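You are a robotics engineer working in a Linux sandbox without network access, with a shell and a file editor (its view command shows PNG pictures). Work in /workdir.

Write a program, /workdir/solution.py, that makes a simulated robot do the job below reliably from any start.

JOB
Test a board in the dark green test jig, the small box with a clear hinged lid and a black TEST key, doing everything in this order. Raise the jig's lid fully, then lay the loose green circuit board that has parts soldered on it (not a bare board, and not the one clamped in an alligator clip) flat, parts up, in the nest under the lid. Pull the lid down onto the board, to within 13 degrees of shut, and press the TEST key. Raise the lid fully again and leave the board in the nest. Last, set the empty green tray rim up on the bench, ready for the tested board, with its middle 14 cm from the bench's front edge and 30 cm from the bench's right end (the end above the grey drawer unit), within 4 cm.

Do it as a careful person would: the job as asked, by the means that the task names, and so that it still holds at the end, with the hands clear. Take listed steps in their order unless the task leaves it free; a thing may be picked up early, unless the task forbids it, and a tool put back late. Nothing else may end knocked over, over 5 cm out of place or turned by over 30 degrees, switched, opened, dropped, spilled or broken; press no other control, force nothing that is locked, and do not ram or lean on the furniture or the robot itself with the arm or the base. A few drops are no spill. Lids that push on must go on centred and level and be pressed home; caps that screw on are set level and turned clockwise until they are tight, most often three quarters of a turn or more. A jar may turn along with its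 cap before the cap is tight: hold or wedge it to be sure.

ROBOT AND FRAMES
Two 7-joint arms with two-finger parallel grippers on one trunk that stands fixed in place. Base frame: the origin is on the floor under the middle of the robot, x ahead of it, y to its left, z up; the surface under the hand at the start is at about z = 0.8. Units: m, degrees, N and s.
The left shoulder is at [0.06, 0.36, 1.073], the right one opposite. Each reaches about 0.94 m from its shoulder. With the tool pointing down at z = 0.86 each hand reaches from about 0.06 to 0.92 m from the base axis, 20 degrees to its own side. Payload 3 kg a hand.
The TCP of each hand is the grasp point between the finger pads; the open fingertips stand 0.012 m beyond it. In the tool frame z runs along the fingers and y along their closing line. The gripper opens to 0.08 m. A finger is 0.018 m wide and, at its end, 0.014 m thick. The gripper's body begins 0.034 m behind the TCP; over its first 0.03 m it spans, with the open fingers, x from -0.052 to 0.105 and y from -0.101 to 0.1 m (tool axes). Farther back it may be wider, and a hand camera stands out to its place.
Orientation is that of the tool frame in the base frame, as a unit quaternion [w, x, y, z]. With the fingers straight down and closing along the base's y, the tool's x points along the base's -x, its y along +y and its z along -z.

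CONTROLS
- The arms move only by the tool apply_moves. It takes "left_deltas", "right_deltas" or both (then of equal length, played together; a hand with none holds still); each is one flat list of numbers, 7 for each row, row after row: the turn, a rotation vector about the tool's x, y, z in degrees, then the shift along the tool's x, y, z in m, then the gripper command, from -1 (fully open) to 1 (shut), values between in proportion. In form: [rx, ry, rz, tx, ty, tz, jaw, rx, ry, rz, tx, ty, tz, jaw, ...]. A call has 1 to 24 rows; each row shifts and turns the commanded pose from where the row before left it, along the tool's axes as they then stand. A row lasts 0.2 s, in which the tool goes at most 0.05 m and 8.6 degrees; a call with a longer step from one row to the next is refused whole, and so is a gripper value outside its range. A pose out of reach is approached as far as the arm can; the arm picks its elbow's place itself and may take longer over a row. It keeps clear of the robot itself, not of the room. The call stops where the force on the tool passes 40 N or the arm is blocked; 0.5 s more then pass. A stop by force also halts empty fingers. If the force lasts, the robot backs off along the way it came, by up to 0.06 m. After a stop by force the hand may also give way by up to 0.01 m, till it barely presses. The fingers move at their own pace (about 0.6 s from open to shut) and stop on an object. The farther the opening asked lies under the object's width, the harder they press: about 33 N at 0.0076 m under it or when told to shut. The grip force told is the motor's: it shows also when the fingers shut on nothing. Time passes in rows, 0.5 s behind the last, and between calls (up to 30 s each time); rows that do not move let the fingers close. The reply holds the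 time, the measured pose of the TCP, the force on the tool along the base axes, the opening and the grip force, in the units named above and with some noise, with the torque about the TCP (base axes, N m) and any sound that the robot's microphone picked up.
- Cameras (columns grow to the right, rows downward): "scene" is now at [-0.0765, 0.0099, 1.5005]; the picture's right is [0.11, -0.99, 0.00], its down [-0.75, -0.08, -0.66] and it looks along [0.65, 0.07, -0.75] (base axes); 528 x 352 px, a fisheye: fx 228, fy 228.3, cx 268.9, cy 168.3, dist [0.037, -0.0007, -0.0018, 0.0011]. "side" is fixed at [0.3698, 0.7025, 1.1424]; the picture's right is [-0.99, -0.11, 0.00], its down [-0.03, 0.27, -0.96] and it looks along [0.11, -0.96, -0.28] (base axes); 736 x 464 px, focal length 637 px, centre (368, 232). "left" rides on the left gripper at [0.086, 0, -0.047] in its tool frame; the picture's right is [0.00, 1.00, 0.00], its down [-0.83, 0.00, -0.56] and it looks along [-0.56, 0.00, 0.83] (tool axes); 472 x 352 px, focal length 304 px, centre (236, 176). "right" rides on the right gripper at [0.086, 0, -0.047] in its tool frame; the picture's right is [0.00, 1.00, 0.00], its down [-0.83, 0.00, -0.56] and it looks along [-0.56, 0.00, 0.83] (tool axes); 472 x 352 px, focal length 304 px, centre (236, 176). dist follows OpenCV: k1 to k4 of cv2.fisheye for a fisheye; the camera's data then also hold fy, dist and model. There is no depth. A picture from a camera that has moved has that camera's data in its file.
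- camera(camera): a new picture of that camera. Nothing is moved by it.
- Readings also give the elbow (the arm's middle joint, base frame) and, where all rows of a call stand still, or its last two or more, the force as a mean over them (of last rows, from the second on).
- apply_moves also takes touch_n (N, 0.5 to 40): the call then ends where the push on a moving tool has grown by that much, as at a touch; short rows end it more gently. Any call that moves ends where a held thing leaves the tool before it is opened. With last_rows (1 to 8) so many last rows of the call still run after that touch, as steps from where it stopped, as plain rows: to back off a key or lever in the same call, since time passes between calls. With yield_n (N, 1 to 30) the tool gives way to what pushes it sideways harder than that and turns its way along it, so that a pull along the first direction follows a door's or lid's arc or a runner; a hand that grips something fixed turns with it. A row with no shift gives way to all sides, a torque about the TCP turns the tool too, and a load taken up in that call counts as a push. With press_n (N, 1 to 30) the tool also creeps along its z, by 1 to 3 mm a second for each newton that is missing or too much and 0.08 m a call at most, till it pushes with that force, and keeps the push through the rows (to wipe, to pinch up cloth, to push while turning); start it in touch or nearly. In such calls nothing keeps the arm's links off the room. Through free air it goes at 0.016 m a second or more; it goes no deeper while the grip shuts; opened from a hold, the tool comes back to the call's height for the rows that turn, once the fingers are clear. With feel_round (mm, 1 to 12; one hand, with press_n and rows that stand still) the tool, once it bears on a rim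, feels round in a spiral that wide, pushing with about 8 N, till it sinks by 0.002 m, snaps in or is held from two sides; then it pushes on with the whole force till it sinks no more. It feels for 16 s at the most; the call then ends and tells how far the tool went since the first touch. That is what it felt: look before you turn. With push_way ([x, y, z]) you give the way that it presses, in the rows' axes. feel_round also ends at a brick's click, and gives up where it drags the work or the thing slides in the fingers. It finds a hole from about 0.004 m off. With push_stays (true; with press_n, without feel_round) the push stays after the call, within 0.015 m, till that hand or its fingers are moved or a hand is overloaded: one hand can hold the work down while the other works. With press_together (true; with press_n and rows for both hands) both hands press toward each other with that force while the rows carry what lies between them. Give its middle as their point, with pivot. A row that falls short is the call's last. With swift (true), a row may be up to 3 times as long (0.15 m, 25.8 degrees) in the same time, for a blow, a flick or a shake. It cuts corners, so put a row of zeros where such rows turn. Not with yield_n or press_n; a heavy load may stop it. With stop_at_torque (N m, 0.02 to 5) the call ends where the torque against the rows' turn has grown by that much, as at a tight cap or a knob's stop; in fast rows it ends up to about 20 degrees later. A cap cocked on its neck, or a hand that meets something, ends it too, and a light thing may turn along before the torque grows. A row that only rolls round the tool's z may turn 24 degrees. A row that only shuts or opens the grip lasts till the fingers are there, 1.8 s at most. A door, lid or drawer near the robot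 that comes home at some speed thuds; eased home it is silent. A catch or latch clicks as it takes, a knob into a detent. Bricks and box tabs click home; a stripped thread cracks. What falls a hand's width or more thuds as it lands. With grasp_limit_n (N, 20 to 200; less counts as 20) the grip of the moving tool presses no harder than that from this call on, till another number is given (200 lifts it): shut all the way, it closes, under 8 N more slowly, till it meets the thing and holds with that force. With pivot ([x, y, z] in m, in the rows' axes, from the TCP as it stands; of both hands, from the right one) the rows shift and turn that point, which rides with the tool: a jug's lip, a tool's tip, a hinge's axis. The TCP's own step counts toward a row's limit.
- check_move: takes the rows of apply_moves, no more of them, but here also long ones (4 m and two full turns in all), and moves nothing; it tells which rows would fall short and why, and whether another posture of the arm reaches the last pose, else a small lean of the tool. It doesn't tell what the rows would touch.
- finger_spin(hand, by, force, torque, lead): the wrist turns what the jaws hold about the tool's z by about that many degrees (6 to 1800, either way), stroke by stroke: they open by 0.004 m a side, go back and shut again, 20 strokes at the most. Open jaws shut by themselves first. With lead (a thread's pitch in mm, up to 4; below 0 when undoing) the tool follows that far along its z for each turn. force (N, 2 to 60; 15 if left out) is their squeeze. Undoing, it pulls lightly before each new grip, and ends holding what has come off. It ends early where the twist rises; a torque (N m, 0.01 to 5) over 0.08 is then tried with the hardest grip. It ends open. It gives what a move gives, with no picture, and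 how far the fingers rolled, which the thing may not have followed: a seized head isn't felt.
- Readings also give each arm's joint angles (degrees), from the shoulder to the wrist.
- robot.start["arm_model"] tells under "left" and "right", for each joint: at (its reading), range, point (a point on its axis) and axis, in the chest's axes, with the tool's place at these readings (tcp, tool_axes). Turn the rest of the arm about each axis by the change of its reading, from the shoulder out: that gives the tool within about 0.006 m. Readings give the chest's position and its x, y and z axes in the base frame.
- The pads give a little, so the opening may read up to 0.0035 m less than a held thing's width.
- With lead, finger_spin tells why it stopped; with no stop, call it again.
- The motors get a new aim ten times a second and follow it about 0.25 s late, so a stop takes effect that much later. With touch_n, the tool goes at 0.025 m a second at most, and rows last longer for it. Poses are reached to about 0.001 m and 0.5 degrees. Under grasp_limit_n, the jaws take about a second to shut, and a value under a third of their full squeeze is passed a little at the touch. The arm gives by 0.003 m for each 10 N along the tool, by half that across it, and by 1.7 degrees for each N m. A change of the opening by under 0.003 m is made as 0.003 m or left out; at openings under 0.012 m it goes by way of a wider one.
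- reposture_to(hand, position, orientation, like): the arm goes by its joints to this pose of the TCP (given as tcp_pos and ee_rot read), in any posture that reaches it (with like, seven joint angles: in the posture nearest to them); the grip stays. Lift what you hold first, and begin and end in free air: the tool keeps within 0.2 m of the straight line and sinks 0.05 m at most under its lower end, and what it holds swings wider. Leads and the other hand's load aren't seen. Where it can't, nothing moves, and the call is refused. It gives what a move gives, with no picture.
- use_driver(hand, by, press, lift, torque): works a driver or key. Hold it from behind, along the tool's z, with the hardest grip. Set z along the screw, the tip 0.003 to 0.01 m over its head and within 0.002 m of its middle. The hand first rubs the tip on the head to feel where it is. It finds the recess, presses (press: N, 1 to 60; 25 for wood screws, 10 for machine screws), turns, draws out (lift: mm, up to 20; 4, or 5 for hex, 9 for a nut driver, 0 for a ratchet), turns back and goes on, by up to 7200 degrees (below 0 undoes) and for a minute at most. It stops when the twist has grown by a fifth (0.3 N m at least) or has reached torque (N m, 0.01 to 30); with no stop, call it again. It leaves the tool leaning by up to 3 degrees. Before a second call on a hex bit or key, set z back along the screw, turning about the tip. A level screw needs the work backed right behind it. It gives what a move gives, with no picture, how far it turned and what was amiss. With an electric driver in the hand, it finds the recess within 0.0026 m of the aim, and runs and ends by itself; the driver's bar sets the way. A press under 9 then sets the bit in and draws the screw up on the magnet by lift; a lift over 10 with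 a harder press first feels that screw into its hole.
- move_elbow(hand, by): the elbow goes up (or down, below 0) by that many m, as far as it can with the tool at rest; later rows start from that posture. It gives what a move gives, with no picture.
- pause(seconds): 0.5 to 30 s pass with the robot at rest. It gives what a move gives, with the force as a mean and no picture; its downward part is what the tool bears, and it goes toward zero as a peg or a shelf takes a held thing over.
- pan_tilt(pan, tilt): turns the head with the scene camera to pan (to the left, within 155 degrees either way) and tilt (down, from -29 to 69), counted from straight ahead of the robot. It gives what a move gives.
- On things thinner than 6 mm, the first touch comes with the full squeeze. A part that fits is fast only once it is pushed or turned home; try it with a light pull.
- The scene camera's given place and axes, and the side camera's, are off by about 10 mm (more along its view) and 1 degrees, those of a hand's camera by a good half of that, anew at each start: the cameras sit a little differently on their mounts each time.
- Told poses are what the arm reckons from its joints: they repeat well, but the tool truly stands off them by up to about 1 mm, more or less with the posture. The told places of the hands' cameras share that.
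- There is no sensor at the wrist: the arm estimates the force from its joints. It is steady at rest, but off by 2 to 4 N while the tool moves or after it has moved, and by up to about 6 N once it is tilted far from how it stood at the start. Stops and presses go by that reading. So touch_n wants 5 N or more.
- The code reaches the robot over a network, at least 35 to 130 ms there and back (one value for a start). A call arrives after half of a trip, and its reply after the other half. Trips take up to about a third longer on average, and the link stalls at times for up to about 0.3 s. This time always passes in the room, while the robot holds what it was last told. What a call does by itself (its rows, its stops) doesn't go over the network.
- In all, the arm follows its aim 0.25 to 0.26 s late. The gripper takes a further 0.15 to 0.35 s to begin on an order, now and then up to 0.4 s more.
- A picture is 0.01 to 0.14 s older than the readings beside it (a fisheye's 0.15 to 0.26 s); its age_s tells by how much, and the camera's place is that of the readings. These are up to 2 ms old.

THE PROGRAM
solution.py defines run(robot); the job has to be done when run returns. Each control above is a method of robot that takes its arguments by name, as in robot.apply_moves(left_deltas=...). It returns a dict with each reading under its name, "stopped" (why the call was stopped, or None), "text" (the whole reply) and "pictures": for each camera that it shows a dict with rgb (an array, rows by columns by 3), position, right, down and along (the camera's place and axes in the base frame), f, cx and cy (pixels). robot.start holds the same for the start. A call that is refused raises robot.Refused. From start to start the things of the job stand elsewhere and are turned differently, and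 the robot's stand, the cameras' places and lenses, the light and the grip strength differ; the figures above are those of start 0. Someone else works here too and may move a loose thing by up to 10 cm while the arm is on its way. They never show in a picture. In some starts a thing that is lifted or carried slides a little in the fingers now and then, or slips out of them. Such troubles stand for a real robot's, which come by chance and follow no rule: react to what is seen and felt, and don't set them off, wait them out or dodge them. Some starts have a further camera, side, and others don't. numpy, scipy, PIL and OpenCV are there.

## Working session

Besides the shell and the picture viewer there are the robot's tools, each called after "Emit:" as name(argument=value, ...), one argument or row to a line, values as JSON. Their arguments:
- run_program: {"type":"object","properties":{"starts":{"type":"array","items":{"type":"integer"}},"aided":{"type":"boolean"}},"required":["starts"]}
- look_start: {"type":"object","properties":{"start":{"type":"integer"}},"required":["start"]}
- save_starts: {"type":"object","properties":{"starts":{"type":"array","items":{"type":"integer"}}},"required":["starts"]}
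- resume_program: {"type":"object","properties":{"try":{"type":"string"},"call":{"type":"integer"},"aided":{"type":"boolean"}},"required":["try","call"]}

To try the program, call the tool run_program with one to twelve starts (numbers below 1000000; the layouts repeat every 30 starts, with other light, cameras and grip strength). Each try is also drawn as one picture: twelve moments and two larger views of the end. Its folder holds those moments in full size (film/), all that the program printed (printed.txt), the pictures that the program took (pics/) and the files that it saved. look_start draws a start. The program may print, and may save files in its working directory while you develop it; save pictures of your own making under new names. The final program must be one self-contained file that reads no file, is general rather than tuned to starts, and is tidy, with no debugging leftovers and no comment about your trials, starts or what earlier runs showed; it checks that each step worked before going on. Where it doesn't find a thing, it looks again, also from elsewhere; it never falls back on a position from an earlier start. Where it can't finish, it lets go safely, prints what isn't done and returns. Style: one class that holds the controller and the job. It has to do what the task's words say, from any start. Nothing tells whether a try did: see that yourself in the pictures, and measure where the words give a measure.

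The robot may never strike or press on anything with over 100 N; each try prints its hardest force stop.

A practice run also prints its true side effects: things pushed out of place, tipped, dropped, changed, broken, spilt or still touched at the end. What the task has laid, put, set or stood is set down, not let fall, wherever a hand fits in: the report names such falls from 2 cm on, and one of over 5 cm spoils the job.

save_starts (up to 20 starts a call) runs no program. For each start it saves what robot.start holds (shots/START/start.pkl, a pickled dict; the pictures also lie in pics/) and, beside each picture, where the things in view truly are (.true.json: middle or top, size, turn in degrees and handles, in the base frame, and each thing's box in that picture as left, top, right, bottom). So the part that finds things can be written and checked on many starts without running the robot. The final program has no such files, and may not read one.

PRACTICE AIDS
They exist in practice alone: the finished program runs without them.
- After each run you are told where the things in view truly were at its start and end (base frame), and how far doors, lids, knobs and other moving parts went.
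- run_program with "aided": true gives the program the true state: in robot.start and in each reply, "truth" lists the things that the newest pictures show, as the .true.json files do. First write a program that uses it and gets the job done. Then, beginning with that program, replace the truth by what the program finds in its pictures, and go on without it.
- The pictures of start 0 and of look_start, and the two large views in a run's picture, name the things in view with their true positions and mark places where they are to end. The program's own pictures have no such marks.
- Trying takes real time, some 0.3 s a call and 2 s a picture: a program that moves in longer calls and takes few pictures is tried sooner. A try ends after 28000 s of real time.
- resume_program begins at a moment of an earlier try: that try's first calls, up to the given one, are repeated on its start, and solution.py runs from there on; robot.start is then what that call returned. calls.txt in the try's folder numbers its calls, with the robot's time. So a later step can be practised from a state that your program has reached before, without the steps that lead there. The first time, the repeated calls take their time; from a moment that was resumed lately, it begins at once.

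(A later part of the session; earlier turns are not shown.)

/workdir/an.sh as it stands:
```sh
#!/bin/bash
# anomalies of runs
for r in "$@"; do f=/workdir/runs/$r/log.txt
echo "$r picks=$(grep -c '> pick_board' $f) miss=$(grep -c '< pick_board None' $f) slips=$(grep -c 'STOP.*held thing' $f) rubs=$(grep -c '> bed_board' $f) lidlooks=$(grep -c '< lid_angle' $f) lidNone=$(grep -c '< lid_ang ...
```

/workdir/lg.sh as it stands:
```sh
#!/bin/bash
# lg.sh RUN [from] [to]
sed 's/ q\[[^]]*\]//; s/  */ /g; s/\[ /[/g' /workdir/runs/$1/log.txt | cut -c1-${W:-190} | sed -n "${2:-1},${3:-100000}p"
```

Emit:
run_program(
  starts=[210,211,212,213,214,215,216,217,218,219],
)

```text
start 210: the program ran to its end; ended at 251 s after 148 calls; force stops 0; side effects: none; picture: runs/024_start210/film.png
truly, at the start (base frame, m): test jig lid middle [0.645, -0.16, 0.851], turned to -0.0 degrees (shut 0.0, open 100.0); finished circuit board middle [0.64, 0.15, 0.805], turned -90.0 degrees; test jig nest top [0.646, -0.16, 0.841], turned -90.0 degrees; test key middle [0.58, -0.195, 0.822], slid to -0.0 (shut 0.0, open 0.002); green pass tray middle [0.465, -0.118, 0.807], turned -78.0 degrees; workbench middle [0.75, 0.35, 0.4], turned -90.0 degrees; board test jig plug middle [0.635, -0.438, 0.838], turned -180.0 degrees; board test jig cord middle [0.635, -0.314, 0.818]; reflow hot plate plug middle [0.745, -0.438, 0.838], turned 180.0 degrees; alligator clip lever middle [0.676, 0.238, 0.863], turned to -0.1 degrees (shut 0.0, open 22.0); alligator clip middle [0.684, 0.238, 0.86], turned to 0.0 degrees (shut 0.0, open 90.0); reflow hot plate middle [0.66, 0.03, 0.836], turned -90.0 degrees; hot plate switch middle [0.592, -0.008, 0.83], turned to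 -12.0 degrees (shut -12.0, open 12.0); antistatic brush middle [0.568, 0.035, 0.808], turned -90.0 degrees; helping hands bar middle [0.706, 0.298, 0.867], turned to 0.0 degrees (shut 0.0, open 35.0); board test jig middle [0.635, -0.16, 0.827], turned -90.0 degrees
truly, at the end (base frame, m): test jig lid middle [0.688, -0.159, 0.887], turned to 98.6 degrees (shut 0.0, open 100.0); finished circuit board middle [0.647, -0.158, 0.843], turned -91.0 degrees; test jig nest top [0.646, -0.158, 0.841], turned -91.0 degrees; test key middle [0.58, -0.192, 0.822], slid to -0.0 (shut 0.0, open 0.002); green pass tray middle [0.438, -0.198, 0.807], turned -78.0 degrees; workbench middle [0.75, 0.35, 0.4], turned -90.0 degrees; soldering iron middle [0.627, 0.409, 0.939], turned 4.0 degrees; board test jig plug middle [0.635, -0.438, 0.838], turned -180.0 degrees; iron rest middle [0.657, 0.452, 0.899], turned -90.0 degrees; prototype circuit board middle [0.633, 0.354, 0.851], turned -88.0 degrees; bare circuit board middle [0.581, 0.347, 0.803], turned 90.0 degrees; iron cord middle [0.636, 0.686, 0.851]; board test jig cord middle [0.635, -0.313, 0.819]; tweezers arm middle [0.619, 0.284, 0.807], turned to -0.0 degrees (shut 0.0, open 2.0); tweezers middle [0.617, 0.285, 0.804], turned -90.0 degrees; helping hands bar middle [0.706, 0.298, 0.867], turned to 0.0 degrees (shut 0.0, open 35.0)
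truly, parts that move: test jig lid turns from 0 (shut) to 100 (open) degrees: -0 at the start, -0 to 100 on the way, 98.6 at the end; test key slides from 0 (shut) to 2 (open) mm: -0 at the start, -0 to 1.5 on the way, -0 at the end; alligator clip lever turns from 0 (shut) to 22 (open) degrees: -0.1 at the start, -0.1 to -0.1 on the way, -0.1 at the end; alligator clip turns from 0 (shut) to 90 (open) degrees: 0 at the start, 0 to 0 on the way, 0 at the end; hot plate switch turns from -12 (shut) to 12 (open) degrees: -12 at the start, -12 to -12 on the way, -12 at the end; helping hands bar turns from 0 (shut) to 35 (open) degrees: 0 at the start, 0 to 0 on the way, 0 at the end; alligator clip lever turns from -3 (shut) to 22 (open) degrees: -0.2 at the start, -0.2 to -0.2 on the way, -0.2 at the end; cleaner start key slides from 0 (shut) to 2 (open) mm: -0 at the start, -0 to -0 on the way, -0 at the end
The board is tested and lies in the open jig; the tray stands ready.

start 211: the program ran to its end; ended at 239 s after 141 calls; force stops 0; side effects: none; picture: runs/024_start211/film.png
truly, at the start (base frame, m): test jig lid middle [0.695, -0.11, 0.851], turned to -0.0 degrees (shut 0.0, open 100.0); finished circuit board middle [0.69, 0.2, 0.805], turned -90.0 degrees; test jig nest top [0.696, -0.11, 0.841], turned -90.0 degrees; test key middle [0.63, -0.145, 0.822], slid to -0.0 (shut 0.0, open 0.002); green pass tray middle [0.483, -0.049, 0.807], turned -53.0 degrees; workbench middle [0.8, 0.4, 0.4], turned -90.0 degrees; reflow hot plate middle [0.71, 0.08, 0.836], turned -90.0 degrees; hot plate switch middle [0.642, 0.042, 0.83], turned to -12.0 degrees (shut -12.0, open 12.0); alligator clip lever middle [0.726, 0.288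, 0.863], turned to -0.1 degrees (shut 0.0, open 22.0); antistatic brush middle [0.618, 0.085, 0.808], turned -90.0 degrees; alligator clip middle [0.734, 0.288, 0.86], turned to 0.0 degrees (shut 0.0, open 90.0); board test jig plug middle [0.685, -0.388, 0.838], turned -180.0 degrees; board test jig cord middle [0.685, -0.264, 0.818]; helping hands bar middle [0.756, 0.348, 0.867], turned to 0.0 degrees (shut 0.0, open 35.0); cleaner lid middle [0.944, 0.05, 0.899], turned to -0.0 degrees (shut 0.0, open 105.0); tweezers middle [0.667, 0.335, 0.804], turned -90.0 degrees
truly, at the end (base frame, m): test jig lid middle [0.74, -0.107, 0.887], turned to 99.8 degrees (shut 0.0, open 100.0); finished circuit board middle [0.698, -0.107, 0.843], turned -89.0 degrees; test jig nest top [0.697, -0.108, 0.841], turned -89.0 degrees; test key middle [0.631, -0.144, 0.822], slid to -0.0 (shut 0.0, open 0.002); green pass tray middle [0.484, -0.145, 0.807], turned -53.0 degrees; workbench middle [0.8, 0.4, 0.4], turned -90.0 degrees; soldering iron middle [0.677, 0.459, 0.939], turned 4.0 degrees; prototype circuit board middle [0.683, 0.404, 0.851], turned -88.0 degrees; bare circuit board middle [0.631, 0.397, 0.803], turned 90.0 degrees; iron rest middle [0.707, 0.502, 0.899], turned -90.0 degrees; board test jig plug middle [0.685, -0.388, 0.838], turned 180.0 degrees; alligator clip lever middle [0.707, 0.401, 0.858], turned to -0.2 degrees (shut -3.0, open 22.0); alligator clip middle [0.721, 0.401, 0.855], turned to -0.0 degrees (shut 0.0, open 90.0); tweezers arm middle [0.669, 0.334, 0.807], turned to -0.0 degrees (shut 0.0, open 2.0); syringe plunger middle [0.701, 0.378, 0.817], slid to 0.0 (shut 0.0, open 0.027); tweezers middle [0.667, 0.335, 0.804], turned -90.0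 degrees
truly, parts that move: test jig lid turns from 0 (shut) to 100 (open) degrees: -0 at the start, -0 to 100 on the way, 99.8 at the end; test key slides from 0 (shut) to 2 (open) mm: -0 at the start, -0 to 1.5 on the way, -0 at the end; hot plate switch turns from -12 (shut) to 12 (open) degrees: -12 at the start, -12 to -12 on the way, -12 at the end; alligator clip lever turns from 0 (shut) to 22 (open) degrees: -0.1 at the start, -0.1 to -0.1 on the way, -0.1 at the end; alligator clip turns from 0 (shut) to 90 (open) degrees: 0 at the start, 0 to 0 on the way, -0 at the end; helping hands bar turns from 0 (shut) to 35 (open) degrees: 0 at the start, 0 to 0 on the way, 0 at the end; cleaner lid turns from 0 (shut) to 105 (open) degrees: -0 at the start, -0 to -0 on the way, -0 at the end; alligator clip lever turns from -3 (shut) to 22 (open) degrees: -0.2 at the start, -0.2 to -0.2 on the way, -0.2 at the end
The board is tested and lies in the open jig; the tray stands ready.

start 212: the program ran to its end; ended at 236 s after 142 calls; force stops 0; side effects: none; picture: runs/024_start212/film.png
truly, at the start (base frame, m): test jig lid middle [0.645, -0.06, 0.851], turned to -0.0 degrees (shut 0.0, open 100.0); finished circuit board middle [0.64, 0.25, 0.805], turned -90.0 degrees; test jig nest top [0.646, -0.06, 0.841], turned -90.0 degrees; test key middle [0.58, -0.095, 0.822], slid to -0.0 (shut 0.0, open 0.002); green pass tray middle [0.47, 0.017, 0.807], turned 178.0 degrees; workbench middle [0.75, 0.45, 0.4], turned -90.0 degrees; board test jig plug middle [0.635, -0.338, 0.838], turned 180.0 degrees; board test jig cord middle [0.635, -0.215, 0.818]; hot plate switch middle [0.592, 0.092, 0.83], turned to -12.0 degrees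 (shut -12.0, open 12.0); reflow hot plate plug middle [0.745, -0.338, 0.838], turned 180.0 degrees; reflow hot plate middle [0.66, 0.13, 0.836], turned -90.0 degrees; antistatic brush middle [0.568, 0.135, 0.808], turned -90.0 degrees; alligator clip lever middle [0.676, 0.338, 0.863], turned to -0.1 degrees (shut 0.0, open 22.0); board test jig middle [0.635, -0.06, 0.827], turned -90.0 degrees; alligator clip middle [0.684, 0.338, 0.86], turned to 0.0 degrees (shut 0.0, open 90.0); reflow hot plate cord middle [0.75, -0.097, 0.81]
truly, at the end (base frame, m): test jig lid middle [0.69, -0.059, 0.887], turned to 100.0 degrees (shut 0.0, open 100.0); finished circuit board middle [0.648, -0.06, 0.843], turned -89.0 degrees; test jig nest top [0.647, -0.06, 0.841], turned -89.0 degrees; test key middle [0.582, -0.096, 0.822], slid to -0.0 (shut 0.0, open 0.002); green pass tray middle [0.438, -0.1, 0.807], turned 177.0 degrees; workbench middle [0.75, 0.45, 0.4], turned -90.0 degrees; soldering iron middle [0.627, 0.508, 0.939], turned 4.0 degrees; prototype circuit board middle [0.633, 0.454, 0.851], turned -88.0 degrees; iron rest middle [0.657, 0.552, 0.899], turned -90.0 degrees; board test jig plug middle [0.635, -0.338, 0.838], turned 180.0 degrees; tweezers arm middle [0.619, 0.384, 0.807], turned to -0.0 degrees (shut 0.0, open 2.0); tweezers middle [0.617, 0.385, 0.804], turned -90.0 degrees; alligator clip lever middle [0.676, 0.338, 0.863], turned to -0.1 degrees (shut 0.0, open 22.0); solder paste syringe middle [0.65, 0.372, 0.815], turned -90.0 degrees; helping hands bar middle [0.706, 0.398, 0.867], turned to 0.0 degrees (shut 0.0, open 35.0); alligator clip middle [0.684, 0.338, 0.86], turned to 0.0 degrees (shut 0.0, open 90.0)
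truly, parts that move: test jig lid turns from 0 (shut) to 100 (open) degrees: -0 at the start, -0 to 100 on the way, 100 at the end; test key slides from 0 (shut) to 2 (open) mm: -0 at the start, -0 to 1.5 on the way, -0 at the end; hot plate switch turns from -12 (shut) to 12 (open) degrees: -12 at the start, -12 to -12 on the way, -12 at the end; alligator clip lever turns from 0 (shut) to 22 (open) degrees: -0.1 at the start, -0.1 to -0.1 on the way, -0.1 at the end; alligator clip turns from 0 (shut) to 90 (open) degrees: 0 at the start, 0 to 0 on the way, 0 at the end; alligator clip lever turns from -3 (shut) to 22 (open) degrees: -0.2 at the start, -0.2 to -0.2 on the way, -0.2 at the end; cleaner start key slides from 0 (shut) to 2 (open) mm: -0 at the start, -0 to -0 on the way, -0 at the end; cleaner lid turns from 0 (shut) to 105 (open) degrees: -0 at the start, -0 to -0 on the way, -0 at the end
The board is tested and lies in the open jig; the tray stands ready.

start 213: the program ran to its end; ended at 244 s after 140 calls; force stops 0; side effects: none; picture: runs/024_start213/film.png
truly, at the start (base frame, m): test jig lid middle [0.645, -0.06, 0.851], turned to -0.0 degrees (shut 0.0, open 100.0); finished circuit board middle [0.64, 0.25, 0.805], turned -90.0 degrees; test jig nest top [0.646, -0.06, 0.841], turned -90.0 degrees; test key middle [0.58, -0.095, 0.822], slid to -0.0 (shut 0.0, open 0.002); green pass tray middle [0.45, 0.016, 0.807], turned 11.0 degrees; workbench middle [0.75, 0.45, 0.4], turned -90.0 degrees; reflow hot plate middle [0.66, 0.13, 0.836], turned -90.0 degrees; hot plate switch middle [0.592, 0.092, 0.83], turned to -12.0 degrees (shut -12.0, open 12.0); alligator clip lever middle [0.676, 0.338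, 0.863], turned to -0.1 degrees (shut 0.0, open 22.0); antistatic brush middle [0.568, 0.135, 0.808], turned -90.0 degrees; alligator clip middle [0.684, 0.338, 0.86], turned to 0.0 degrees (shut 0.0, open 90.0); board test jig plug middle [0.635, -0.338, 0.838], turned -180.0 degrees; helping hands bar middle [0.706, 0.398, 0.867], turned to 0.0 degrees (shut 0.0, open 35.0); tweezers middle [0.617, 0.385, 0.804], turned -90.0 degrees; reflow hot plate plug middle [0.745, -0.338, 0.838], turned 180.0 degrees; tweezers arm middle [0.619, 0.384, 0.807], turned to -0.0 degrees (shut 0.0, open 2.0)
truly, at the end (base frame, m): test jig lid middle [0.689, -0.061, 0.887], turned to 100.0 degrees (shut 0.0, open 100.0); finished circuit board middle [0.647, -0.061, 0.843], turned -90.0 degrees; test jig nest top [0.646, -0.06, 0.841], turned -90.0 degrees; test key middle [0.58, -0.095, 0.822], slid to -0.0 (shut 0.0, open 0.002); green pass tray middle [0.439, -0.103, 0.807], turned 11.0 degrees; workbench middle [0.75, 0.45, 0.4], turned -90.0 degrees; soldering iron middle [0.627, 0.509, 0.939], turned 4.0 degrees; iron rest middle [0.657, 0.552, 0.899], turned -90.0 degrees; board test jig plug middle [0.635, -0.338, 0.838], turned -180.0 degrees; tweezers arm middle [0.619, 0.384, 0.807], turned to -0.0 degrees (shut 0.0, open 2.0); tweezers middle [0.617, 0.385, 0.804], turned -90.0 degrees; alligator clip lever middle [0.676, 0.338, 0.863], turned to -0.1 degrees (shut 0.0, open 22.0); solder paste syringe middle [0.65, 0.372, 0.815], turned -90.0 degrees; helping hands bar middle [0.706, 0.398, 0.867], turned to 0.0 degrees (shut 0.0, open 35.0); alligator clip middle [0.684, 0.338, 0.86], turned to 0.0 degrees (shut 0.0, open 90.0); helping hands stand middle [0.715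, 0.392, 0.833], turned -90.0 degrees
truly, parts that move: test jig lid turns from 0 (shut) to 100 (open) degrees: -0 at the start, -0 to 100 on the way, 100 at the end; test key slides from 0 (shut) to 2 (open) mm: -0 at the start, -0 to 1.5 on the way, -0 at the end; hot plate switch turns from -12 (shut) to 12 (open) degrees: -12 at the start, -12 to -12 on the way, -12 at the end; alligator clip lever turns from 0 (shut) to 22 (open) degrees: -0.1 at the start, -0.1 to -0.1 on the way, -0.1 at the end; alligator clip turns from 0 (shut) to 90 (open) degrees: 0 at the start, 0 to 0 on the way, 0 at the end; helping hands bar turns from 0 (shut) to 35 (open) degrees: 0 at the start, 0 to 0 on the way, 0 at the end; tweezers arm turns from 0 (shut) to 2 (open) degrees: -0 at the start, -0 to -0 on the way, -0 at the end; syringe plunger slides from 0 (shut) to 27 (open) mm: 0 at the start, 0 to 0 on the way, 0 at the end
The board is tested and lies in the open jig; the tray stands ready.

start 214: the program ran to its end; ended at 247 s after 148 calls; force stops 0; side effects: none; picture: runs/024_start214/film.png
truly, at the start (base frame, m): test jig lid middle [0.595, -0.11, 0.851], turned to -0.0 degrees (shut 0.0, open 100.0); finished circuit board middle [0.59, 0.2, 0.805], turned -90.0 degrees; test jig nest top [0.596, -0.11, 0.841], turned -90.0 degrees; test key middle [0.53, -0.145, 0.822], slid to -0.0 (shut 0.0, open 0.002); green pass tray middle [0.381, -0.061, 0.807], turned 147.0 degrees; workbench middle [0.7, 0.4, 0.4], turned -90.0 degrees; hot plate switch middle [0.542, 0.042, 0.83], turned to -12.0 degrees (shut -12.0, open 12.0); reflow hot plate middle [0.61, 0.08, 0.836], turned -90.0 degrees; antistatic brush middle [0.518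, 0.085, 0.808], turned -90.0 degrees; alligator clip lever middle [0.626, 0.288, 0.863], turned to -0.1 degrees (shut 0.0, open 22.0); alligator clip middle [0.634, 0.288, 0.86], turned to 0.0 degrees (shut 0.0, open 90.0); board test jig plug middle [0.585, -0.388, 0.838], turned 180.0 degrees; helping hands bar middle [0.656, 0.348, 0.867], turned to 0.0 degrees (shut 0.0, open 35.0); tweezers middle [0.567, 0.335, 0.804], turned -90.0 degrees; board test jig cord middle [0.585, -0.265, 0.818]; tweezers arm middle [0.569, 0.334, 0.807], turned to -0.0 degrees (shut 0.0, open 2.0)
truly, at the end (base frame, m): test jig lid middle [0.641, -0.106, 0.887], turned to 100.0 degrees (shut 0.0, open 100.0); finished circuit board middle [0.6, -0.107, 0.843], turned -88.0 degrees; test jig nest top [0.599, -0.108, 0.841], turned -88.0 degrees; test key middle [0.534, -0.144, 0.822], slid to -0.0 (shut 0.0, open 0.002); green pass tray middle [0.387, -0.146, 0.807], turned 148.0 degrees; workbench middle [0.7, 0.4, 0.4], turned -90.0 degrees; soldering iron middle [0.577, 0.458, 0.939], turned 4.0 degrees; prototype circuit board middle [0.583, 0.404, 0.851], turned -88.0 degrees; iron rest middle [0.607, 0.502, 0.899], turned -90.0 degrees; board test jig plug middle [0.585, -0.388, 0.838], turned 180.0 degrees; bare circuit board middle [0.532, 0.397, 0.803], turned 90.0 degrees; tweezers arm middle [0.569, 0.334, 0.807], turned to -0.0 degrees (shut 0.0, open 2.0); helping hands bar middle [0.656, 0.348, 0.867], turned to -0.0 degrees (shut 0.0, open 35.0); tweezers middle [0.567, 0.335, 0.804], turned -90.0 degrees; solder paste syringe middle [0.6, 0.322, 0.815], turned -90.0 degrees; alligator clip lever middle [0.626, 0.288, 0.863], turned to -0.1 degrees (shut 0.0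, open 22.0)
truly, parts that move: test jig lid turns from 0 (shut) to 100 (open) degrees: -0 at the start, -0 to 100 on the way, 100 at the end; test key slides from 0 (shut) to 2 (open) mm: -0 at the start, -0 to 1.5 on the way, -0 at the end; hot plate switch turns from -12 (shut) to 12 (open) degrees: -12 at the start, -12 to -12 on the way, -12 at the end; alligator clip lever turns from 0 (shut) to 22 (open) degrees: -0.1 at the start, -0.1 to -0.1 on the way, -0.1 at the end; alligator clip turns from 0 (shut) to 90 (open) degrees: 0 at the start, 0 to 0 on the way, 0 at the end; helping hands bar turns from 0 (shut) to 35 (open) degrees: 0 at the start, 0 to 0 on the way, -0 at the end; tweezers arm turns from 0 (shut) to 2 (open) degrees: -0 at the start, -0 to -0 on the way, -0 at the end; syringe plunger slides from 0 (shut) to 27 (open) mm: 0 at the start, 0 to 0 on the way, 0 at the end
The board is tested and lies in the open jig; the tray stands ready.

start 215: the program ran to its end; ended at 232 s after 137 calls; force stops 0; side effects: none; picture: runs/024_start215/film.png
truly, at the start (base frame, m): test jig lid middle [0.645, -0.11, 0.851], turned to -0.0 degrees (shut 0.0, open 100.0); finished circuit board middle [0.64, 0.2, 0.805], turned -90.0 degrees; test jig nest top [0.646, -0.11, 0.841], turned -90.0 degrees; test key middle [0.58, -0.145, 0.822], slid to -0.0 (shut 0.0, open 0.002); green pass tray middle [0.467, -0.053, 0.807], turned 45.0 degrees; workbench middle [0.75, 0.4, 0.4], turned -90.0 degrees; board test jig plug middle [0.635, -0.388, 0.838], turned -180.0 degrees; alligator clip lever middle [0.676, 0.288, 0.863], turned to -0.1 degrees (shut 0.0, open 22.0); reflow hot plate middle [0.66, 0.08, 0.836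], turned -90.0 degrees; alligator clip middle [0.684, 0.288, 0.86], turned to 0.0 degrees (shut 0.0, open 90.0); hot plate switch middle [0.592, 0.042, 0.83], turned to -12.0 degrees (shut -12.0, open 12.0); helping hands bar middle [0.706, 0.348, 0.867], turned to 0.0 degrees (shut 0.0, open 35.0); reflow hot plate plug middle [0.745, -0.388, 0.838], turned 180.0 degrees; antistatic brush middle [0.568, 0.085, 0.808], turned -90.0 degrees; board test jig cord middle [0.635, -0.264, 0.818]; cleaner lid middle [0.894, 0.05, 0.899], turned to -0.0 degrees (shut 0.0, open 105.0)
truly, at the end (base frame, m): test jig lid middle [0.689, -0.108, 0.887], turned to 99.5 degrees (shut 0.0, open 100.0); finished circuit board middle [0.646, -0.108, 0.843], turned -89.0 degrees; test jig nest top [0.646, -0.108, 0.841], turned -89.0 degrees; green pass tray middle [0.438, -0.148, 0.807], turned 46.0 degrees; workbench middle [0.75, 0.4, 0.4], turned -90.0 degrees; soldering iron middle [0.627, 0.459, 0.939], turned 4.0 degrees; prototype circuit board middle [0.633, 0.404, 0.851], turned -88.0 degrees; iron rest middle [0.657, 0.502, 0.899], turned -90.0 degrees; bare circuit board middle [0.581, 0.397, 0.803], turned 90.0 degrees; board test jig plug middle [0.635, -0.388, 0.838], turned 180.0 degrees; tweezers middle [0.617, 0.335, 0.804], turned -90.0 degrees; helping hands bar middle [0.706, 0.348, 0.867], turned to 0.0 degrees (shut 0.0, open 35.0); solder paste syringe middle [0.65, 0.322, 0.815], turned -90.0 degrees; alligator clip lever middle [0.676, 0.288, 0.863], turned to -0.1 degrees (shut 0.0, open 22.0); alligator clip middle [0.684, 0.288, 0.86], turned to 0.0 degrees (shut 0.0, open 90.0); board test jig cord middle [0.636, -0.264, 0.818]
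truly, parts that move: test jig lid turns from 0 (shut) to 100 (open) degrees: -0 at the start, -0 to 100 on the way, 99.5 at the end; test key slides from 0 (shut) to 2 (open) mm: -0 at the start, -0 to 1.5 on the way, -0 at the end; alligator clip lever turns from 0 (shut) to 22 (open) degrees: -0.1 at the start, -0.1 to -0.1 on the way, -0.1 at the end; alligator clip turns from 0 (shut) to 90 (open) degrees: 0 at the start, 0 to 0 on the way, 0 at the end; hot plate switch turns from -12 (shut) to 12 (open) degrees: -12 at the start, -12 to -12 on the way, -12 at the end; helping hands bar turns from 0 (shut) to 35 (open) degrees: 0 at the start, 0 to 0 on the way, 0 at the end; cleaner lid turns from 0 (shut) to 105 (open) degrees: -0 at the start, -0 to -0 on the way, -0 at the end; alligator clip lever turns from -3 (shut) to 22 (open) degrees: -0.2 at the start, -0.2 to -0.2 on the way, -0.2 at the end
The board is tested and lies in the open jig; the tray stands ready.

start 216: the program ran to its end; ended at 244 s after 152 calls; force stops 0; side effects: none; picture: runs/024_start216/film.png
truly, at the start (base frame, m): test jig lid middle [0.645, -0.06, 0.851], turned to -0.0 degrees (shut 0.0, open 100.0); finished circuit board middle [0.64, 0.25, 0.805], turned -90.0 degrees; test jig nest top [0.646, -0.06, 0.841], turned -90.0 degrees; test key middle [0.58, -0.095, 0.822], slid to -0.0 (shut 0.0, open 0.002); green pass tray middle [0.435, 0.067, 0.807], turned 112.0 degrees; workbench middle [0.75, 0.45, 0.4], turned -90.0 degrees; board test jig plug middle [0.635, -0.338, 0.838], turned 180.0 degrees; board test jig cord middle [0.635, -0.215, 0.818]; reflow hot plate plug middle [0.745, -0.338, 0.838], turned 180.0 degrees;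 alligator clip lever middle [0.676, 0.338, 0.863], turned to -0.1 degrees (shut 0.0, open 22.0); alligator clip middle [0.684, 0.338, 0.86], turned to 0.0 degrees (shut 0.0, open 90.0); soldering iron middle [0.627, 0.508, 0.939], turned 4.0 degrees; board test jig middle [0.635, -0.06, 0.827], turned -90.0 degrees; helping hands bar middle [0.706, 0.398, 0.867], turned to 0.0 degrees (shut 0.0, open 35.0); hot plate switch middle [0.592, 0.092, 0.83], turned to -12.0 degrees (shut -12.0, open 12.0); reflow hot plate middle [0.66, 0.13, 0.836], turned -90.0 degrees
truly, at the end (base frame, m): test jig lid middle [0.689, -0.061, 0.887], turned to 100.0 degrees (shut 0.0, open 100.0); finished circuit board middle [0.647, -0.06, 0.843], turned -92.0 degrees; test jig nest top [0.647, -0.06, 0.841], turned -92.0 degrees; test key middle [0.579, -0.093, 0.822], slid to -0.0 (shut 0.0, open 0.002); green pass tray middle [0.438, -0.104, 0.807], turned 112.0 degrees; workbench middle [0.75, 0.45, 0.4], turned -90.0 degrees; soldering iron middle [0.627, 0.508, 0.939], turned 4.0 degrees; iron rest middle [0.657, 0.552, 0.899], turned -90.0 degrees; board test jig plug middle [0.635, -0.338, 0.838], turned 180.0 degrees; tweezers arm middle [0.619, 0.384, 0.807], turned to -0.0 degrees (shut 0.0, open 2.0); tweezers middle [0.617, 0.385, 0.804], turned -90.0 degrees; alligator clip lever middle [0.676, 0.338, 0.863], turned to -0.1 degrees (shut 0.0, open 22.0); solder paste syringe middle [0.65, 0.372, 0.815], turned -90.0 degrees; helping hands bar middle [0.706, 0.398, 0.867], turned to 0.0 degrees (shut 0.0, open 35.0); alligator clip middle [0.684, 0.338, 0.86], turned to 0.0 degrees (shut 0.0, open 90.0); helping hands stand middle [0.715, 0.392, 0.833], turned -90.0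 degrees
truly, parts that move: test jig lid turns from 0 (shut) to 100 (open) degrees: -0 at the start, -0 to 100 on the way, 100 at the end; test key slides from 0 (shut) to 2 (open) mm: -0 at the start, -0 to 1.5 on the way, -0 at the end; alligator clip lever turns from 0 (shut) to 22 (open) degrees: -0.1 at the start, -0.1 to -0.1 on the way, -0.1 at the end; alligator clip turns from 0 (shut) to 90 (open) degrees: 0 at the start, 0 to 0 on the way, 0 at the end; helping hands bar turns from 0 (shut) to 35 (open) degrees: 0 at the start, 0 to 0 on the way, 0 at the end; hot plate switch turns from -12 (shut) to 12 (open) degrees: -12 at the start, -12 to -12 on the way, -12 at the end; alligator clip lever turns from -3 (shut) to 22 (open) degrees: -0.2 at the start, -0.2 to -0.2 on the way, -0.2 at the end; cleaner start key slides from 0 (shut) to 2 (open) mm: -0 at the start, -0 to -0 on the way, -0 at the end
The board is tested and lies in the open jig; the tray stands ready.

start 217: the program ran to its end; ended at 237 s after 134 calls; force stops 0; side effects: none; picture: runs/024_start217/film.png
truly, at the start (base frame, m): test jig lid middle [0.595, -0.11, 0.851], turned to -0.0 degrees (shut 0.0, open 100.0); finished circuit board middle [0.59, 0.2, 0.805], turned -90.0 degrees; test jig nest top [0.596, -0.11, 0.841], turned -90.0 degrees; test key middle [0.53, -0.145, 0.822], slid to -0.0 (shut 0.0, open 0.002); green pass tray middle [0.408, -0.048, 0.807], turned 92.0 degrees; workbench middle [0.7, 0.4, 0.4], turned -90.0 degrees; reflow hot plate middle [0.61, 0.08, 0.836], turned -90.0 degrees; alligator clip lever middle [0.626, 0.288, 0.863], turned to -0.1 degrees (shut 0.0, open 22.0); alligator clip middle [0.634,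 0.288, 0.86], turned to 0.0 degrees (shut 0.0, open 90.0); cleaner lid middle [0.844, 0.05, 0.899], turned to -0.0 degrees (shut 0.0, open 105.0); board test jig plug middle [0.585, -0.388, 0.838], turned -180.0 degrees; hot plate switch middle [0.542, 0.042, 0.83], turned to -12.0 degrees (shut -12.0, open 12.0); helping hands bar middle [0.656, 0.348, 0.867], turned to 0.0 degrees (shut 0.0, open 35.0); board test jig cord middle [0.585, -0.264, 0.818]; cleaner tank middle [0.84, 0.05, 0.87], turned -90.0 degrees; reflow hot plate plug middle [0.695, -0.388, 0.838], turned 180.0 degrees
truly, at the end (base frame, m): test jig lid middle [0.64, -0.113, 0.887], turned to 98.1 degrees (shut 0.0, open 100.0); finished circuit board middle [0.598, -0.111, 0.843], turned -92.0 degrees; test jig nest top [0.598, -0.111, 0.841], turned -92.0 degrees; green pass tray middle [0.389, -0.149, 0.807], turned 92.0 degrees; workbench middle [0.7, 0.4, 0.4], turned -90.0 degrees; soldering iron middle [0.577, 0.459, 0.939], turned 4.0 degrees; prototype circuit board middle [0.583, 0.404, 0.851], turned -88.0 degrees; iron rest middle [0.607, 0.502, 0.899], turned -90.0 degrees; board test jig plug middle [0.585, -0.388, 0.838], turned -180.0 degrees; alligator clip lever middle [0.607, 0.401, 0.858], turned to -0.2 degrees (shut -3.0, open 22.0); bare circuit board middle [0.532, 0.397, 0.803], turned 90.0 degrees; alligator clip middle [0.621, 0.401, 0.855], turned to -0.0 degrees (shut 0.0, open 90.0); syringe plunger middle [0.601, 0.378, 0.817], slid to 0.0 (shut 0.0, open 0.027); tweezers arm middle [0.569, 0.334, 0.807], turned to -0.0 degrees (shut 0.0, open 2.0); helping hands bar middle [0.656, 0.348, 0.867], turned to 0.0 degrees (shut 0.0, open 35.0); tweezers middle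 [0.567, 0.335, 0.804], turned -90.0 degrees
truly, parts that move: test jig lid turns from 0 (shut) to 100 (open) degrees: -0 at the start, -0 to 100 on the way, 98.1 at the end; test key slides from 0 (shut) to 2 (open) mm: -0 at the start, -0 to 1.5 on the way, -0 at the end; alligator clip lever turns from 0 (shut) to 22 (open) degrees: -0.1 at the start, -0.1 to -0.1 on the way, -0.1 at the end; alligator clip turns from 0 (shut) to 90 (open) degrees: 0 at the start, 0 to 0 on the way, -0 at the end; cleaner lid turns from 0 (shut) to 105 (open) degrees: -0 at the start, -0 to -0 on the way, -0 at the end; hot plate switch turns from -12 (shut) to 12 (open) degrees: -12 at the start, -12 to -12 on the way, -12 at the end; helping hands bar turns from 0 (shut) to 35 (open) degrees: 0 at the start, 0 to 0 on the way, 0 at the end; alligator clip lever turns from -3 (shut) to 22 (open) degrees: -0.2 at the start, -0.2 to -0.2 on the way, -0.2 at the end
The board is tested and lies in the open jig; the tray stands ready.

start 218: the program ran to its end; ended at 233 s after 137 calls; force stops 0; side effects: none; picture: runs/024_start218/film.png
truly, at the start (base frame, m): test jig lid middle [0.695, -0.16, 0.851], turned to -0.0 degrees (shut 0.0, open 100.0); finished circuit board middle [0.69, 0.15, 0.805], turned -90.0 degrees; test jig nest top [0.696, -0.16, 0.841], turned -90.0 degrees; test key middle [0.63, -0.195, 0.822], slid to -0.0 (shut 0.0, open 0.002); green pass tray middle [0.511, -0.041, 0.807], turned -157.0 degrees; workbench middle [0.8, 0.35, 0.4], turned -90.0 degrees; alligator clip lever middle [0.726, 0.238, 0.863], turned to -0.1 degrees (shut 0.0, open 22.0); alligator clip middle [0.734, 0.238, 0.86], turned to 0.0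 degrees (shut 0.0, open 90.0); soldering iron middle [0.677, 0.409, 0.939], turned 4.0 degrees; helping hands bar middle [0.756, 0.298, 0.867], turned to 0.0 degrees (shut 0.0, open 35.0); tweezers middle [0.667, 0.285, 0.804], turned -90.0 degrees; prototype circuit board middle [0.683, 0.354, 0.851], turned -88.0 degrees; alligator clip lever middle [0.707, 0.351, 0.858], turned to -0.2 degrees (shut -3.0, open 22.0); tweezers arm middle [0.669, 0.284, 0.807], turned to -0.0 degrees (shut 0.0, open 2.0); hot plate switch middle [0.642, -0.008, 0.83], turned to -12.0 degrees (shut -12.0, open 12.0); solder paste syringe middle [0.7, 0.272, 0.815], turned -90.0 degrees
truly, at the end (base frame, m): test jig lid middle [0.74, -0.157, 0.887], turned to 100.0 degrees (shut 0.0, open 100.0); finished circuit board middle [0.697, -0.156, 0.843], turned -90.0 degrees; test jig nest top [0.697, -0.157, 0.841], turned -90.0 degrees; test key middle [0.631, -0.192, 0.822], slid to -0.0 (shut 0.0, open 0.002); green pass tray middle [0.488, -0.197, 0.807], turned -158.0 degrees; workbench middle [0.8, 0.35, 0.4], turned -90.0 degrees; soldering iron middle [0.677, 0.409, 0.939], turned 4.0 degrees; iron rest middle [0.707, 0.452, 0.899], turned -90.0 degrees; board test jig plug middle [0.685, -0.438, 0.838], turned 180.0 degrees; prototype circuit board middle [0.683, 0.354, 0.851], turned -88.0 degrees; bare circuit board middle [0.631, 0.347, 0.803], turned 90.0 degrees; iron cord middle [0.686, 0.686, 0.851]; board test jig cord middle [0.686, -0.313, 0.819]; tweezers arm middle [0.669, 0.284, 0.807], turned to -0.0 degrees (shut 0.0, open 2.0); tweezers middle [0.667, 0.285, 0.804], turned -90.0 degrees
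truly, parts that move: test jig lid turns from 0 (shut) to 100 (open) degrees: -0 at the start, -0 to 100 on the way, 100 at the end; test key slides from 0 (shut) to 2 (open) mm: -0 at the start, -0 to 1.5 on the way, -0 at the end; alligator clip lever turns from 0 (shut) to 22 (open) degrees: -0.1 at the start, -0.1 to -0.1 on the way, -0.1 at the end; alligator clip turns from 0 (shut) to 90 (open) degrees: 0 at the start, 0 to 0 on the way, 0 at the end; helping hands bar turns from 0 (shut) to 35 (open) degrees: 0 at the start, 0 to 0 on the way, 0 at the end; alligator clip lever turns from -3 (shut) to 22 (open) degrees: -0.2 at the start, -0.2 to -0.2 on the way, -0.2 at the end; tweezers arm turns from 0 (shut) to 2 (open) degrees: -0 at the start, -0 to -0 on the way, -0 at the end; hot plate switch turns from -12 (shut) to 12 (open) degrees: -12 at the start, -12 to -12 on the way, -12 at the end
The board is tested and lies in the open jig; the tray stands ready.

start 219: the program ran to its end; ended at 230 s after 139 calls; force stops 0; side effects: none; picture: runs/024_start219/film.png
truly, at the start (base frame, m): test jig lid middle [0.595, -0.06, 0.851], turned to -0.0 degrees (shut 0.0, open 100.0); finished circuit board middle [0.59, 0.25, 0.805], turned -90.0 degrees; test jig nest top [0.596, -0.06, 0.841], turned -90.0 degrees; test key middle [0.53, -0.095, 0.822], slid to -0.0 (shut 0.0, open 0.002); green pass tray middle [0.405, 0.039, 0.807], turned -130.0 degrees; workbench middle [0.7, 0.45, 0.4], turned -90.0 degrees; board test jig plug middle [0.585, -0.338, 0.838], turned 180.0 degrees; reflow hot plate middle [0.61, 0.13, 0.836], turned -90.0 degrees; alligator clip lever middle [0.626, 0.338, 0.863], turned to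 -0.1 degrees (shut 0.0, open 22.0); board test jig cord middle [0.585, -0.215, 0.818]; alligator clip middle [0.634, 0.338, 0.86], turned to 0.0 degrees (shut 0.0, open 90.0); hot plate switch middle [0.542, 0.092, 0.83], turned to -12.0 degrees (shut -12.0, open 12.0); cleaner lid middle [0.844, 0.1, 0.899], turned to -0.0 degrees (shut 0.0, open 105.0); reflow hot plate plug middle [0.695, -0.338, 0.838], turned 180.0 degrees; antistatic brush middle [0.518, 0.135, 0.808], turned -90.0 degrees; helping hands bar middle [0.656, 0.398, 0.867], turned to 0.0 degrees (shut 0.0, open 35.0)
truly, at the end (base frame, m): test jig lid middle [0.639, -0.061, 0.887], turned to 99.8 degrees (shut 0.0, open 100.0); finished circuit board middle [0.598, -0.061, 0.843], turned -91.0 degrees; test jig nest top [0.597, -0.061, 0.841], turned -91.0 degrees; green pass tray middle [0.39, -0.102, 0.807], turned -130.0 degrees; workbench middle [0.7, 0.45, 0.4], turned -90.0 degrees; soldering iron middle [0.577, 0.508, 0.939], turned 4.0 degrees; prototype circuit board middle [0.583, 0.454, 0.851], turned -88.0 degrees; alligator clip lever middle [0.607, 0.451, 0.858], turned to -0.2 degrees (shut -3.0, open 22.0); bare circuit board middle [0.532, 0.447, 0.803], turned 90.0 degrees; iron rest middle [0.607, 0.552, 0.899], turned -90.0 degrees; alligator clip middle [0.621, 0.451, 0.855], turned to -0.0 degrees (shut 0.0, open 90.0); board test jig plug middle [0.585, -0.338, 0.838], turned 180.0 degrees; syringe plunger middle [0.601, 0.428, 0.817], slid to 0.0 (shut 0.0, open 0.027); tweezers arm middle [0.569, 0.384, 0.807], turned to -0.0 degrees (shut 0.0, open 2.0); tweezers middle [0.567, 0.385, 0.804], turned -90.0 degrees; helping hands bar middle [0.656, 0.398, 0.867],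 turned to 0.0 degrees (shut 0.0, open 35.0)
truly, parts that move: test jig lid turns from 0 (shut) to 100 (open) degrees: -0 at the start, -0 to 100 on the way, 99.8 at the end; test key slides from 0 (shut) to 2 (open) mm: -0 at the start, -0 to 1.5 on the way, -0 at the end; alligator clip lever turns from 0 (shut) to 22 (open) degrees: -0.1 at the start, -0.1 to -0.1 on the way, -0.1 at the end; alligator clip turns from 0 (shut) to 90 (open) degrees: 0 at the start, 0 to 0 on the way, -0 at the end; hot plate switch turns from -12 (shut) to 12 (open) degrees: -12 at the start, -12 to -12 on the way, -12 at the end; cleaner lid turns from 0 (shut) to 105 (open) degrees: -0 at the start, -0 to -0 on the way, -0 at the end; helping hands bar turns from 0 (shut) to 35 (open) degrees: 0 at the start, 0 to 0 on the way, 0 at the end; alligator clip lever turns from -3 (shut) to 22 (open) degrees: -0.2 at the start, -0.2 to -0.2 on the way, -0.2 at the end
The board is tested and lies in the open jig; the tray stands ready.
```

```bash
cd /workdir && ./an.sh 024_start21{0,1,2,3,4,5,6,7,8,9}; grep -h "display corr" runs/024*/log.txt | tr -s ' \n' ' '; echo; grep -h "^mounts" runs/024*/log.txt | sed 's/.*cpu//' | tr '\n' ' '
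```

```text
024_start210 picks=2 miss=0 slips=0 rubs=1 lidlooks=7 lidNone=0 keys=1 trays=2 finds=1 hard=0 oor=0 0.640,0.148 0.530,0.152 0.647,-0.157 
024_start211 picks=2 miss=0 slips=0 rubs=0 lidlooks=7 lidNone=0 keys=1 trays=2 finds=1 hard=0 oor=0 0.688,0.199 0.529,0.171 0.696,-0.108 
024_start212 picks=2 miss=0 slips=1 rubs=0 lidlooks=8 lidNone=0 keys=1 trays=2 finds=1 hard=0 oor=0 0.639,0.249 0.477,0.210 0.644,-0.059 
024_start213 picks=2 miss=0 slips=0 rubs=1 lidlooks=7 lidNone=0 keys=1 trays=2 finds=1 hard=0 oor=0 0.641,0.249 0.478,0.211 0.645,-0.061 
024_start214 picks=2 miss=0 slips=0 rubs=1 lidlooks=7 lidNone=0 keys=1 trays=2 finds=1 hard=0 oor=0 0.591,0.200 0.479,0.180 0.597,-0.107 
024_start215 picks=2 miss=0 slips=0 rubs=0 lidlooks=7 lidNone=0 keys=1 trays=2 finds=1 hard=0 oor=0 0.640,0.200 0.520,0.180 0.645,-0.109 
024_start216 picks=3 miss=1 slips=0 rubs=0 lidlooks=7 lidNone=0 keys=1 trays=2 finds=1 hard=0 oor=1 0.640,0.248 0.480,0.210 0.476,0.276 
024_start217 picks=2 miss=0 slips=1 rubs=0 lidlooks=7 lidNone=0 keys=1 trays=2 finds=1 hard=0 oor=0 0.589,0.200 0.470,0.199 0.596,-0.110 
024_start218 picks=2 miss=0 slips=0 rubs=0 lidlooks=7 lidNone=0 keys=1 trays=2 finds=1 hard=0 oor=0 0.689,0.150 0.570,0.130 0.696,-0.156 
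024_start219 picks=2 miss=0 slips=0 rubs=0 lidlooks=7 lidNone=0 keys=1 trays=2 finds=1 hard=0 oor=0 0.590,0.249 0.460,0.220 0.597,-0.061 
 display corr 0.54 display corr 0.43 display corr 0.47 display corr 0.45 display corr 0.41 display corr 0.46 display corr 0.53 display corr 0.54 display corr 0.44 display corr 0.52 
 22.648862626  21.580151253  22.595689139  21.471372676  23.424432985  25.356099723  22.421062837  23.45733715  23.498123266  21.48184925 
```

View /workdir/runs/024_start217/film.png

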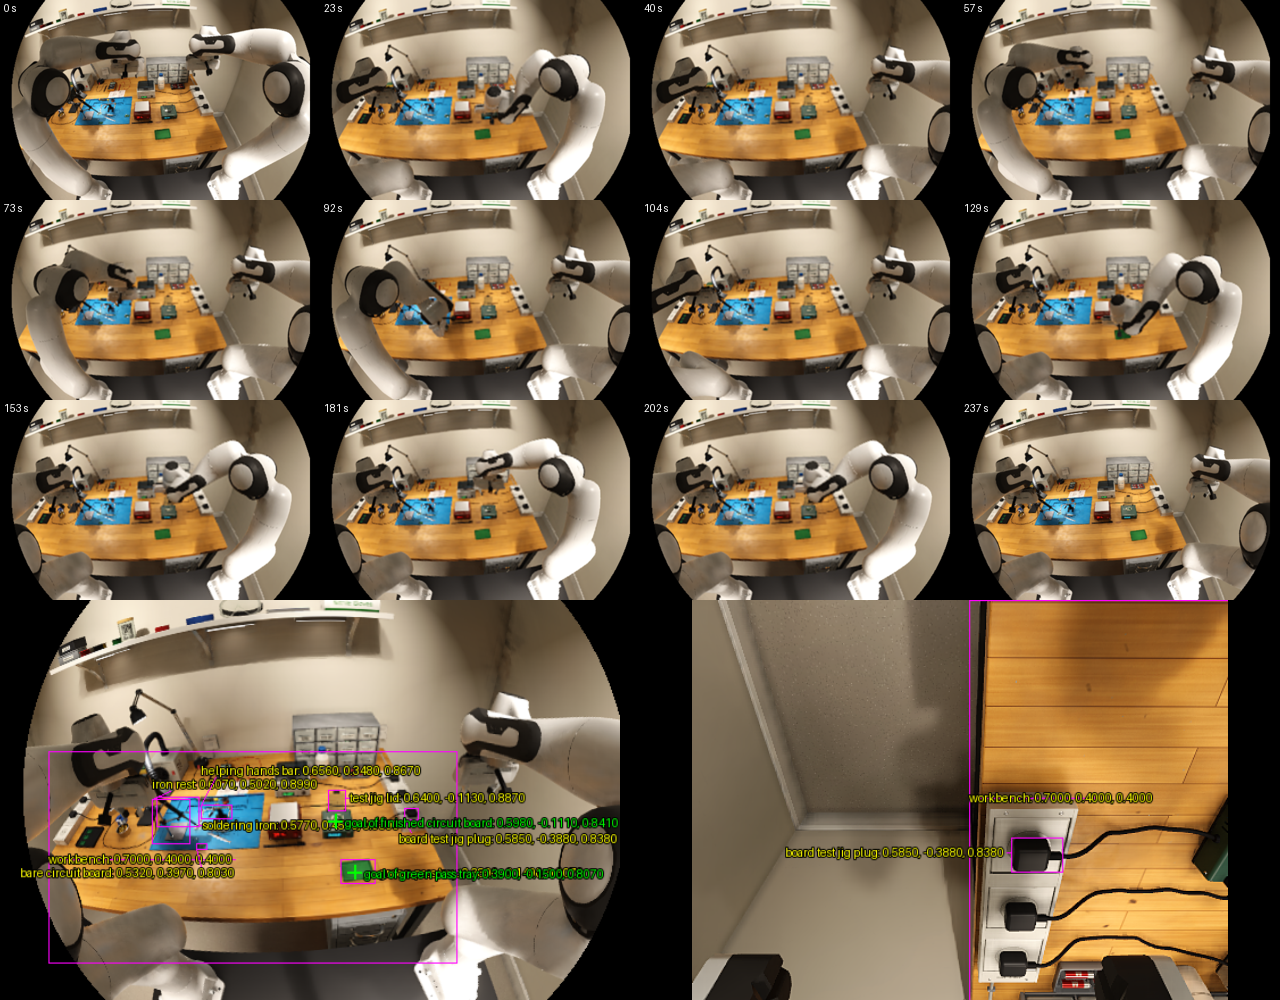

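```bash
cd /workdir && for r in 024_start212 024_start217; do n=$(grep -n "held thing" runs/$r/log.txt | cut -d: -f1); W=170 ./lg.sh $r $((n-8)) $((n+12)); echo; done; grep "< lid_angle" runs/024_start212/log.txt | tr -s ' \n' ' '
```

```text
 #84 t141 apply r 0.6620 -0.0595 0.9733 [0 13 0] o80.0/0 F[0 2 0] 
 #85 cam right i=19 
 < inspect_jig view
 < lid_angle 98.0000
 #86 t144 apply r 0.6774 -0.0604 0.9634 [0 -22 0] o40.0/0 F[1 0 2] 
 #87 t145 apply r 0.6840 -0.0592 0.9413 [1 -22 0] o40.0/0 F[-1 1 3] {'touch_n': 10} 
 #88 t147 apply r 0.6875 -0.0588 0.9333 [1 -22 0] o40.0/0 F[0 2 2] {'touch_n': 8} 
 #89 t148 apply r 0.6878 -0.0587 0.9334 [1 -22 0] o23.8/2 F[0 2 3] 
 #90 t149 apply r 0.6598 -0.0591 0.9345 [0 -22 0] o22.9/0 F[0 1 0] STOP stopped in row 5 (right hand): the held thing left the tool; the commanded pose is now the 
 #91 t150 apply r 0.6600 -0.0593 0.9342 [0 -22 0] o40.0/0 F[0 2 1] 
 #92 t151 apply r 0.6500 -0.0592 0.9641 [0 -22 0] o40.0/0 F[2 1 1] 
 > inspect_jig 
 #93 t153 apply r 0.6621 -0.0599 0.9742 [1 13 0] o80.0/0 F[-2 -1 1] 
 #94 cam right i=20 
 < inspect_jig view
 < lid_angle 92.0000
 #95 t156 apply r 0.6688 -0.0594 0.9649 [0 -22 0] o40.0/0 F[0 2 2] 
 #96 t158 apply r 0.6771 -0.0596 0.9420 [0 -22 0] o40.0/0 F[0 -1 4] {'touch_n': 10} 
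 #97 t159 apply r 0.6798 -0.0598 0.9351 [0 -22 0] o40.0/0 F[0 1 3] {'touch_n': 8} 
 #98 t160 apply r 0.6798 -0.0596 0.9351 [0 -22 0] o23.8/3 F[0 3 2] 
 #99 t164 apply r 0.5961 -0.0607 0.8631 [1 -22 0] o24.1/3 F[-3 2 3] 

 #85 t150 apply r 0.6137 -0.1106 0.9732 [-1 14 0] o79.6/0 F[1 1 2] 
 #86 cam right i=19 
 < inspect_jig view
 < lid_angle 100.0000
 #87 t153 apply r 0.6323 -0.1105 0.9632 [-2 -22 0] o39.6/0 F[1 1 2] 
 #88 t154 apply r 0.6385 -0.1121 0.9413 [-1 -22 0] o39.6/0 F[1 1 2] {'touch_n': 10} 
 #89 t156 apply r 0.6425 -0.1117 0.9327 [-1 -22 0] o39.6/0 F[1 0 1] {'touch_n': 8} 
 #90 t157 apply r 0.6426 -0.1112 0.9328 [-2 -22 0] o23.9/3 F[1 1 1] 
 #91 t161 apply r 0.5574 -0.1107 0.8931 [-1 -22 0] o22.5/0 F[1 1 1] STOP stopped in row 16 (right hand): the held thing left the tool; the commanded pose is now th 
 #92 t162 apply r 0.5573 -0.1108 0.8930 [-1 -22 0] o39.6/0 F[1 0 2] 
 #93 t163 apply r 0.5471 -0.1106 0.9230 [-1 -22 0] o39.6/0 F[1 0 0] 
 > inspect_jig 
 #94 t165 apply r 0.6142 -0.1108 0.9738 [-1 13 0] o79.6/0 F[2 2 2] 
 #95 cam right i=20 
 < inspect_jig view
 < lid_angle -6.0000
< swing_lid view
> press_key 
 #96 t169 apply r 0.5061 -0.1423 0.8499 [-2 -12 0] o0.0/16 F[2 1 1] 
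 #97 cam right i=21 
 #98 t170 apply r 0.5102 -0.1428 0.8331 [-2 -12 0] o0.0/15 F[0 1 1] 

 < lid_angle -6.0000 < lid_angle 98.0000 < lid_angle 98.0000 < lid_angle 92.0000 < lid_angle -4.0000 < lid_angle -5.0000 < lid_angle -5.0000 < lid_angle 99.0000 
```

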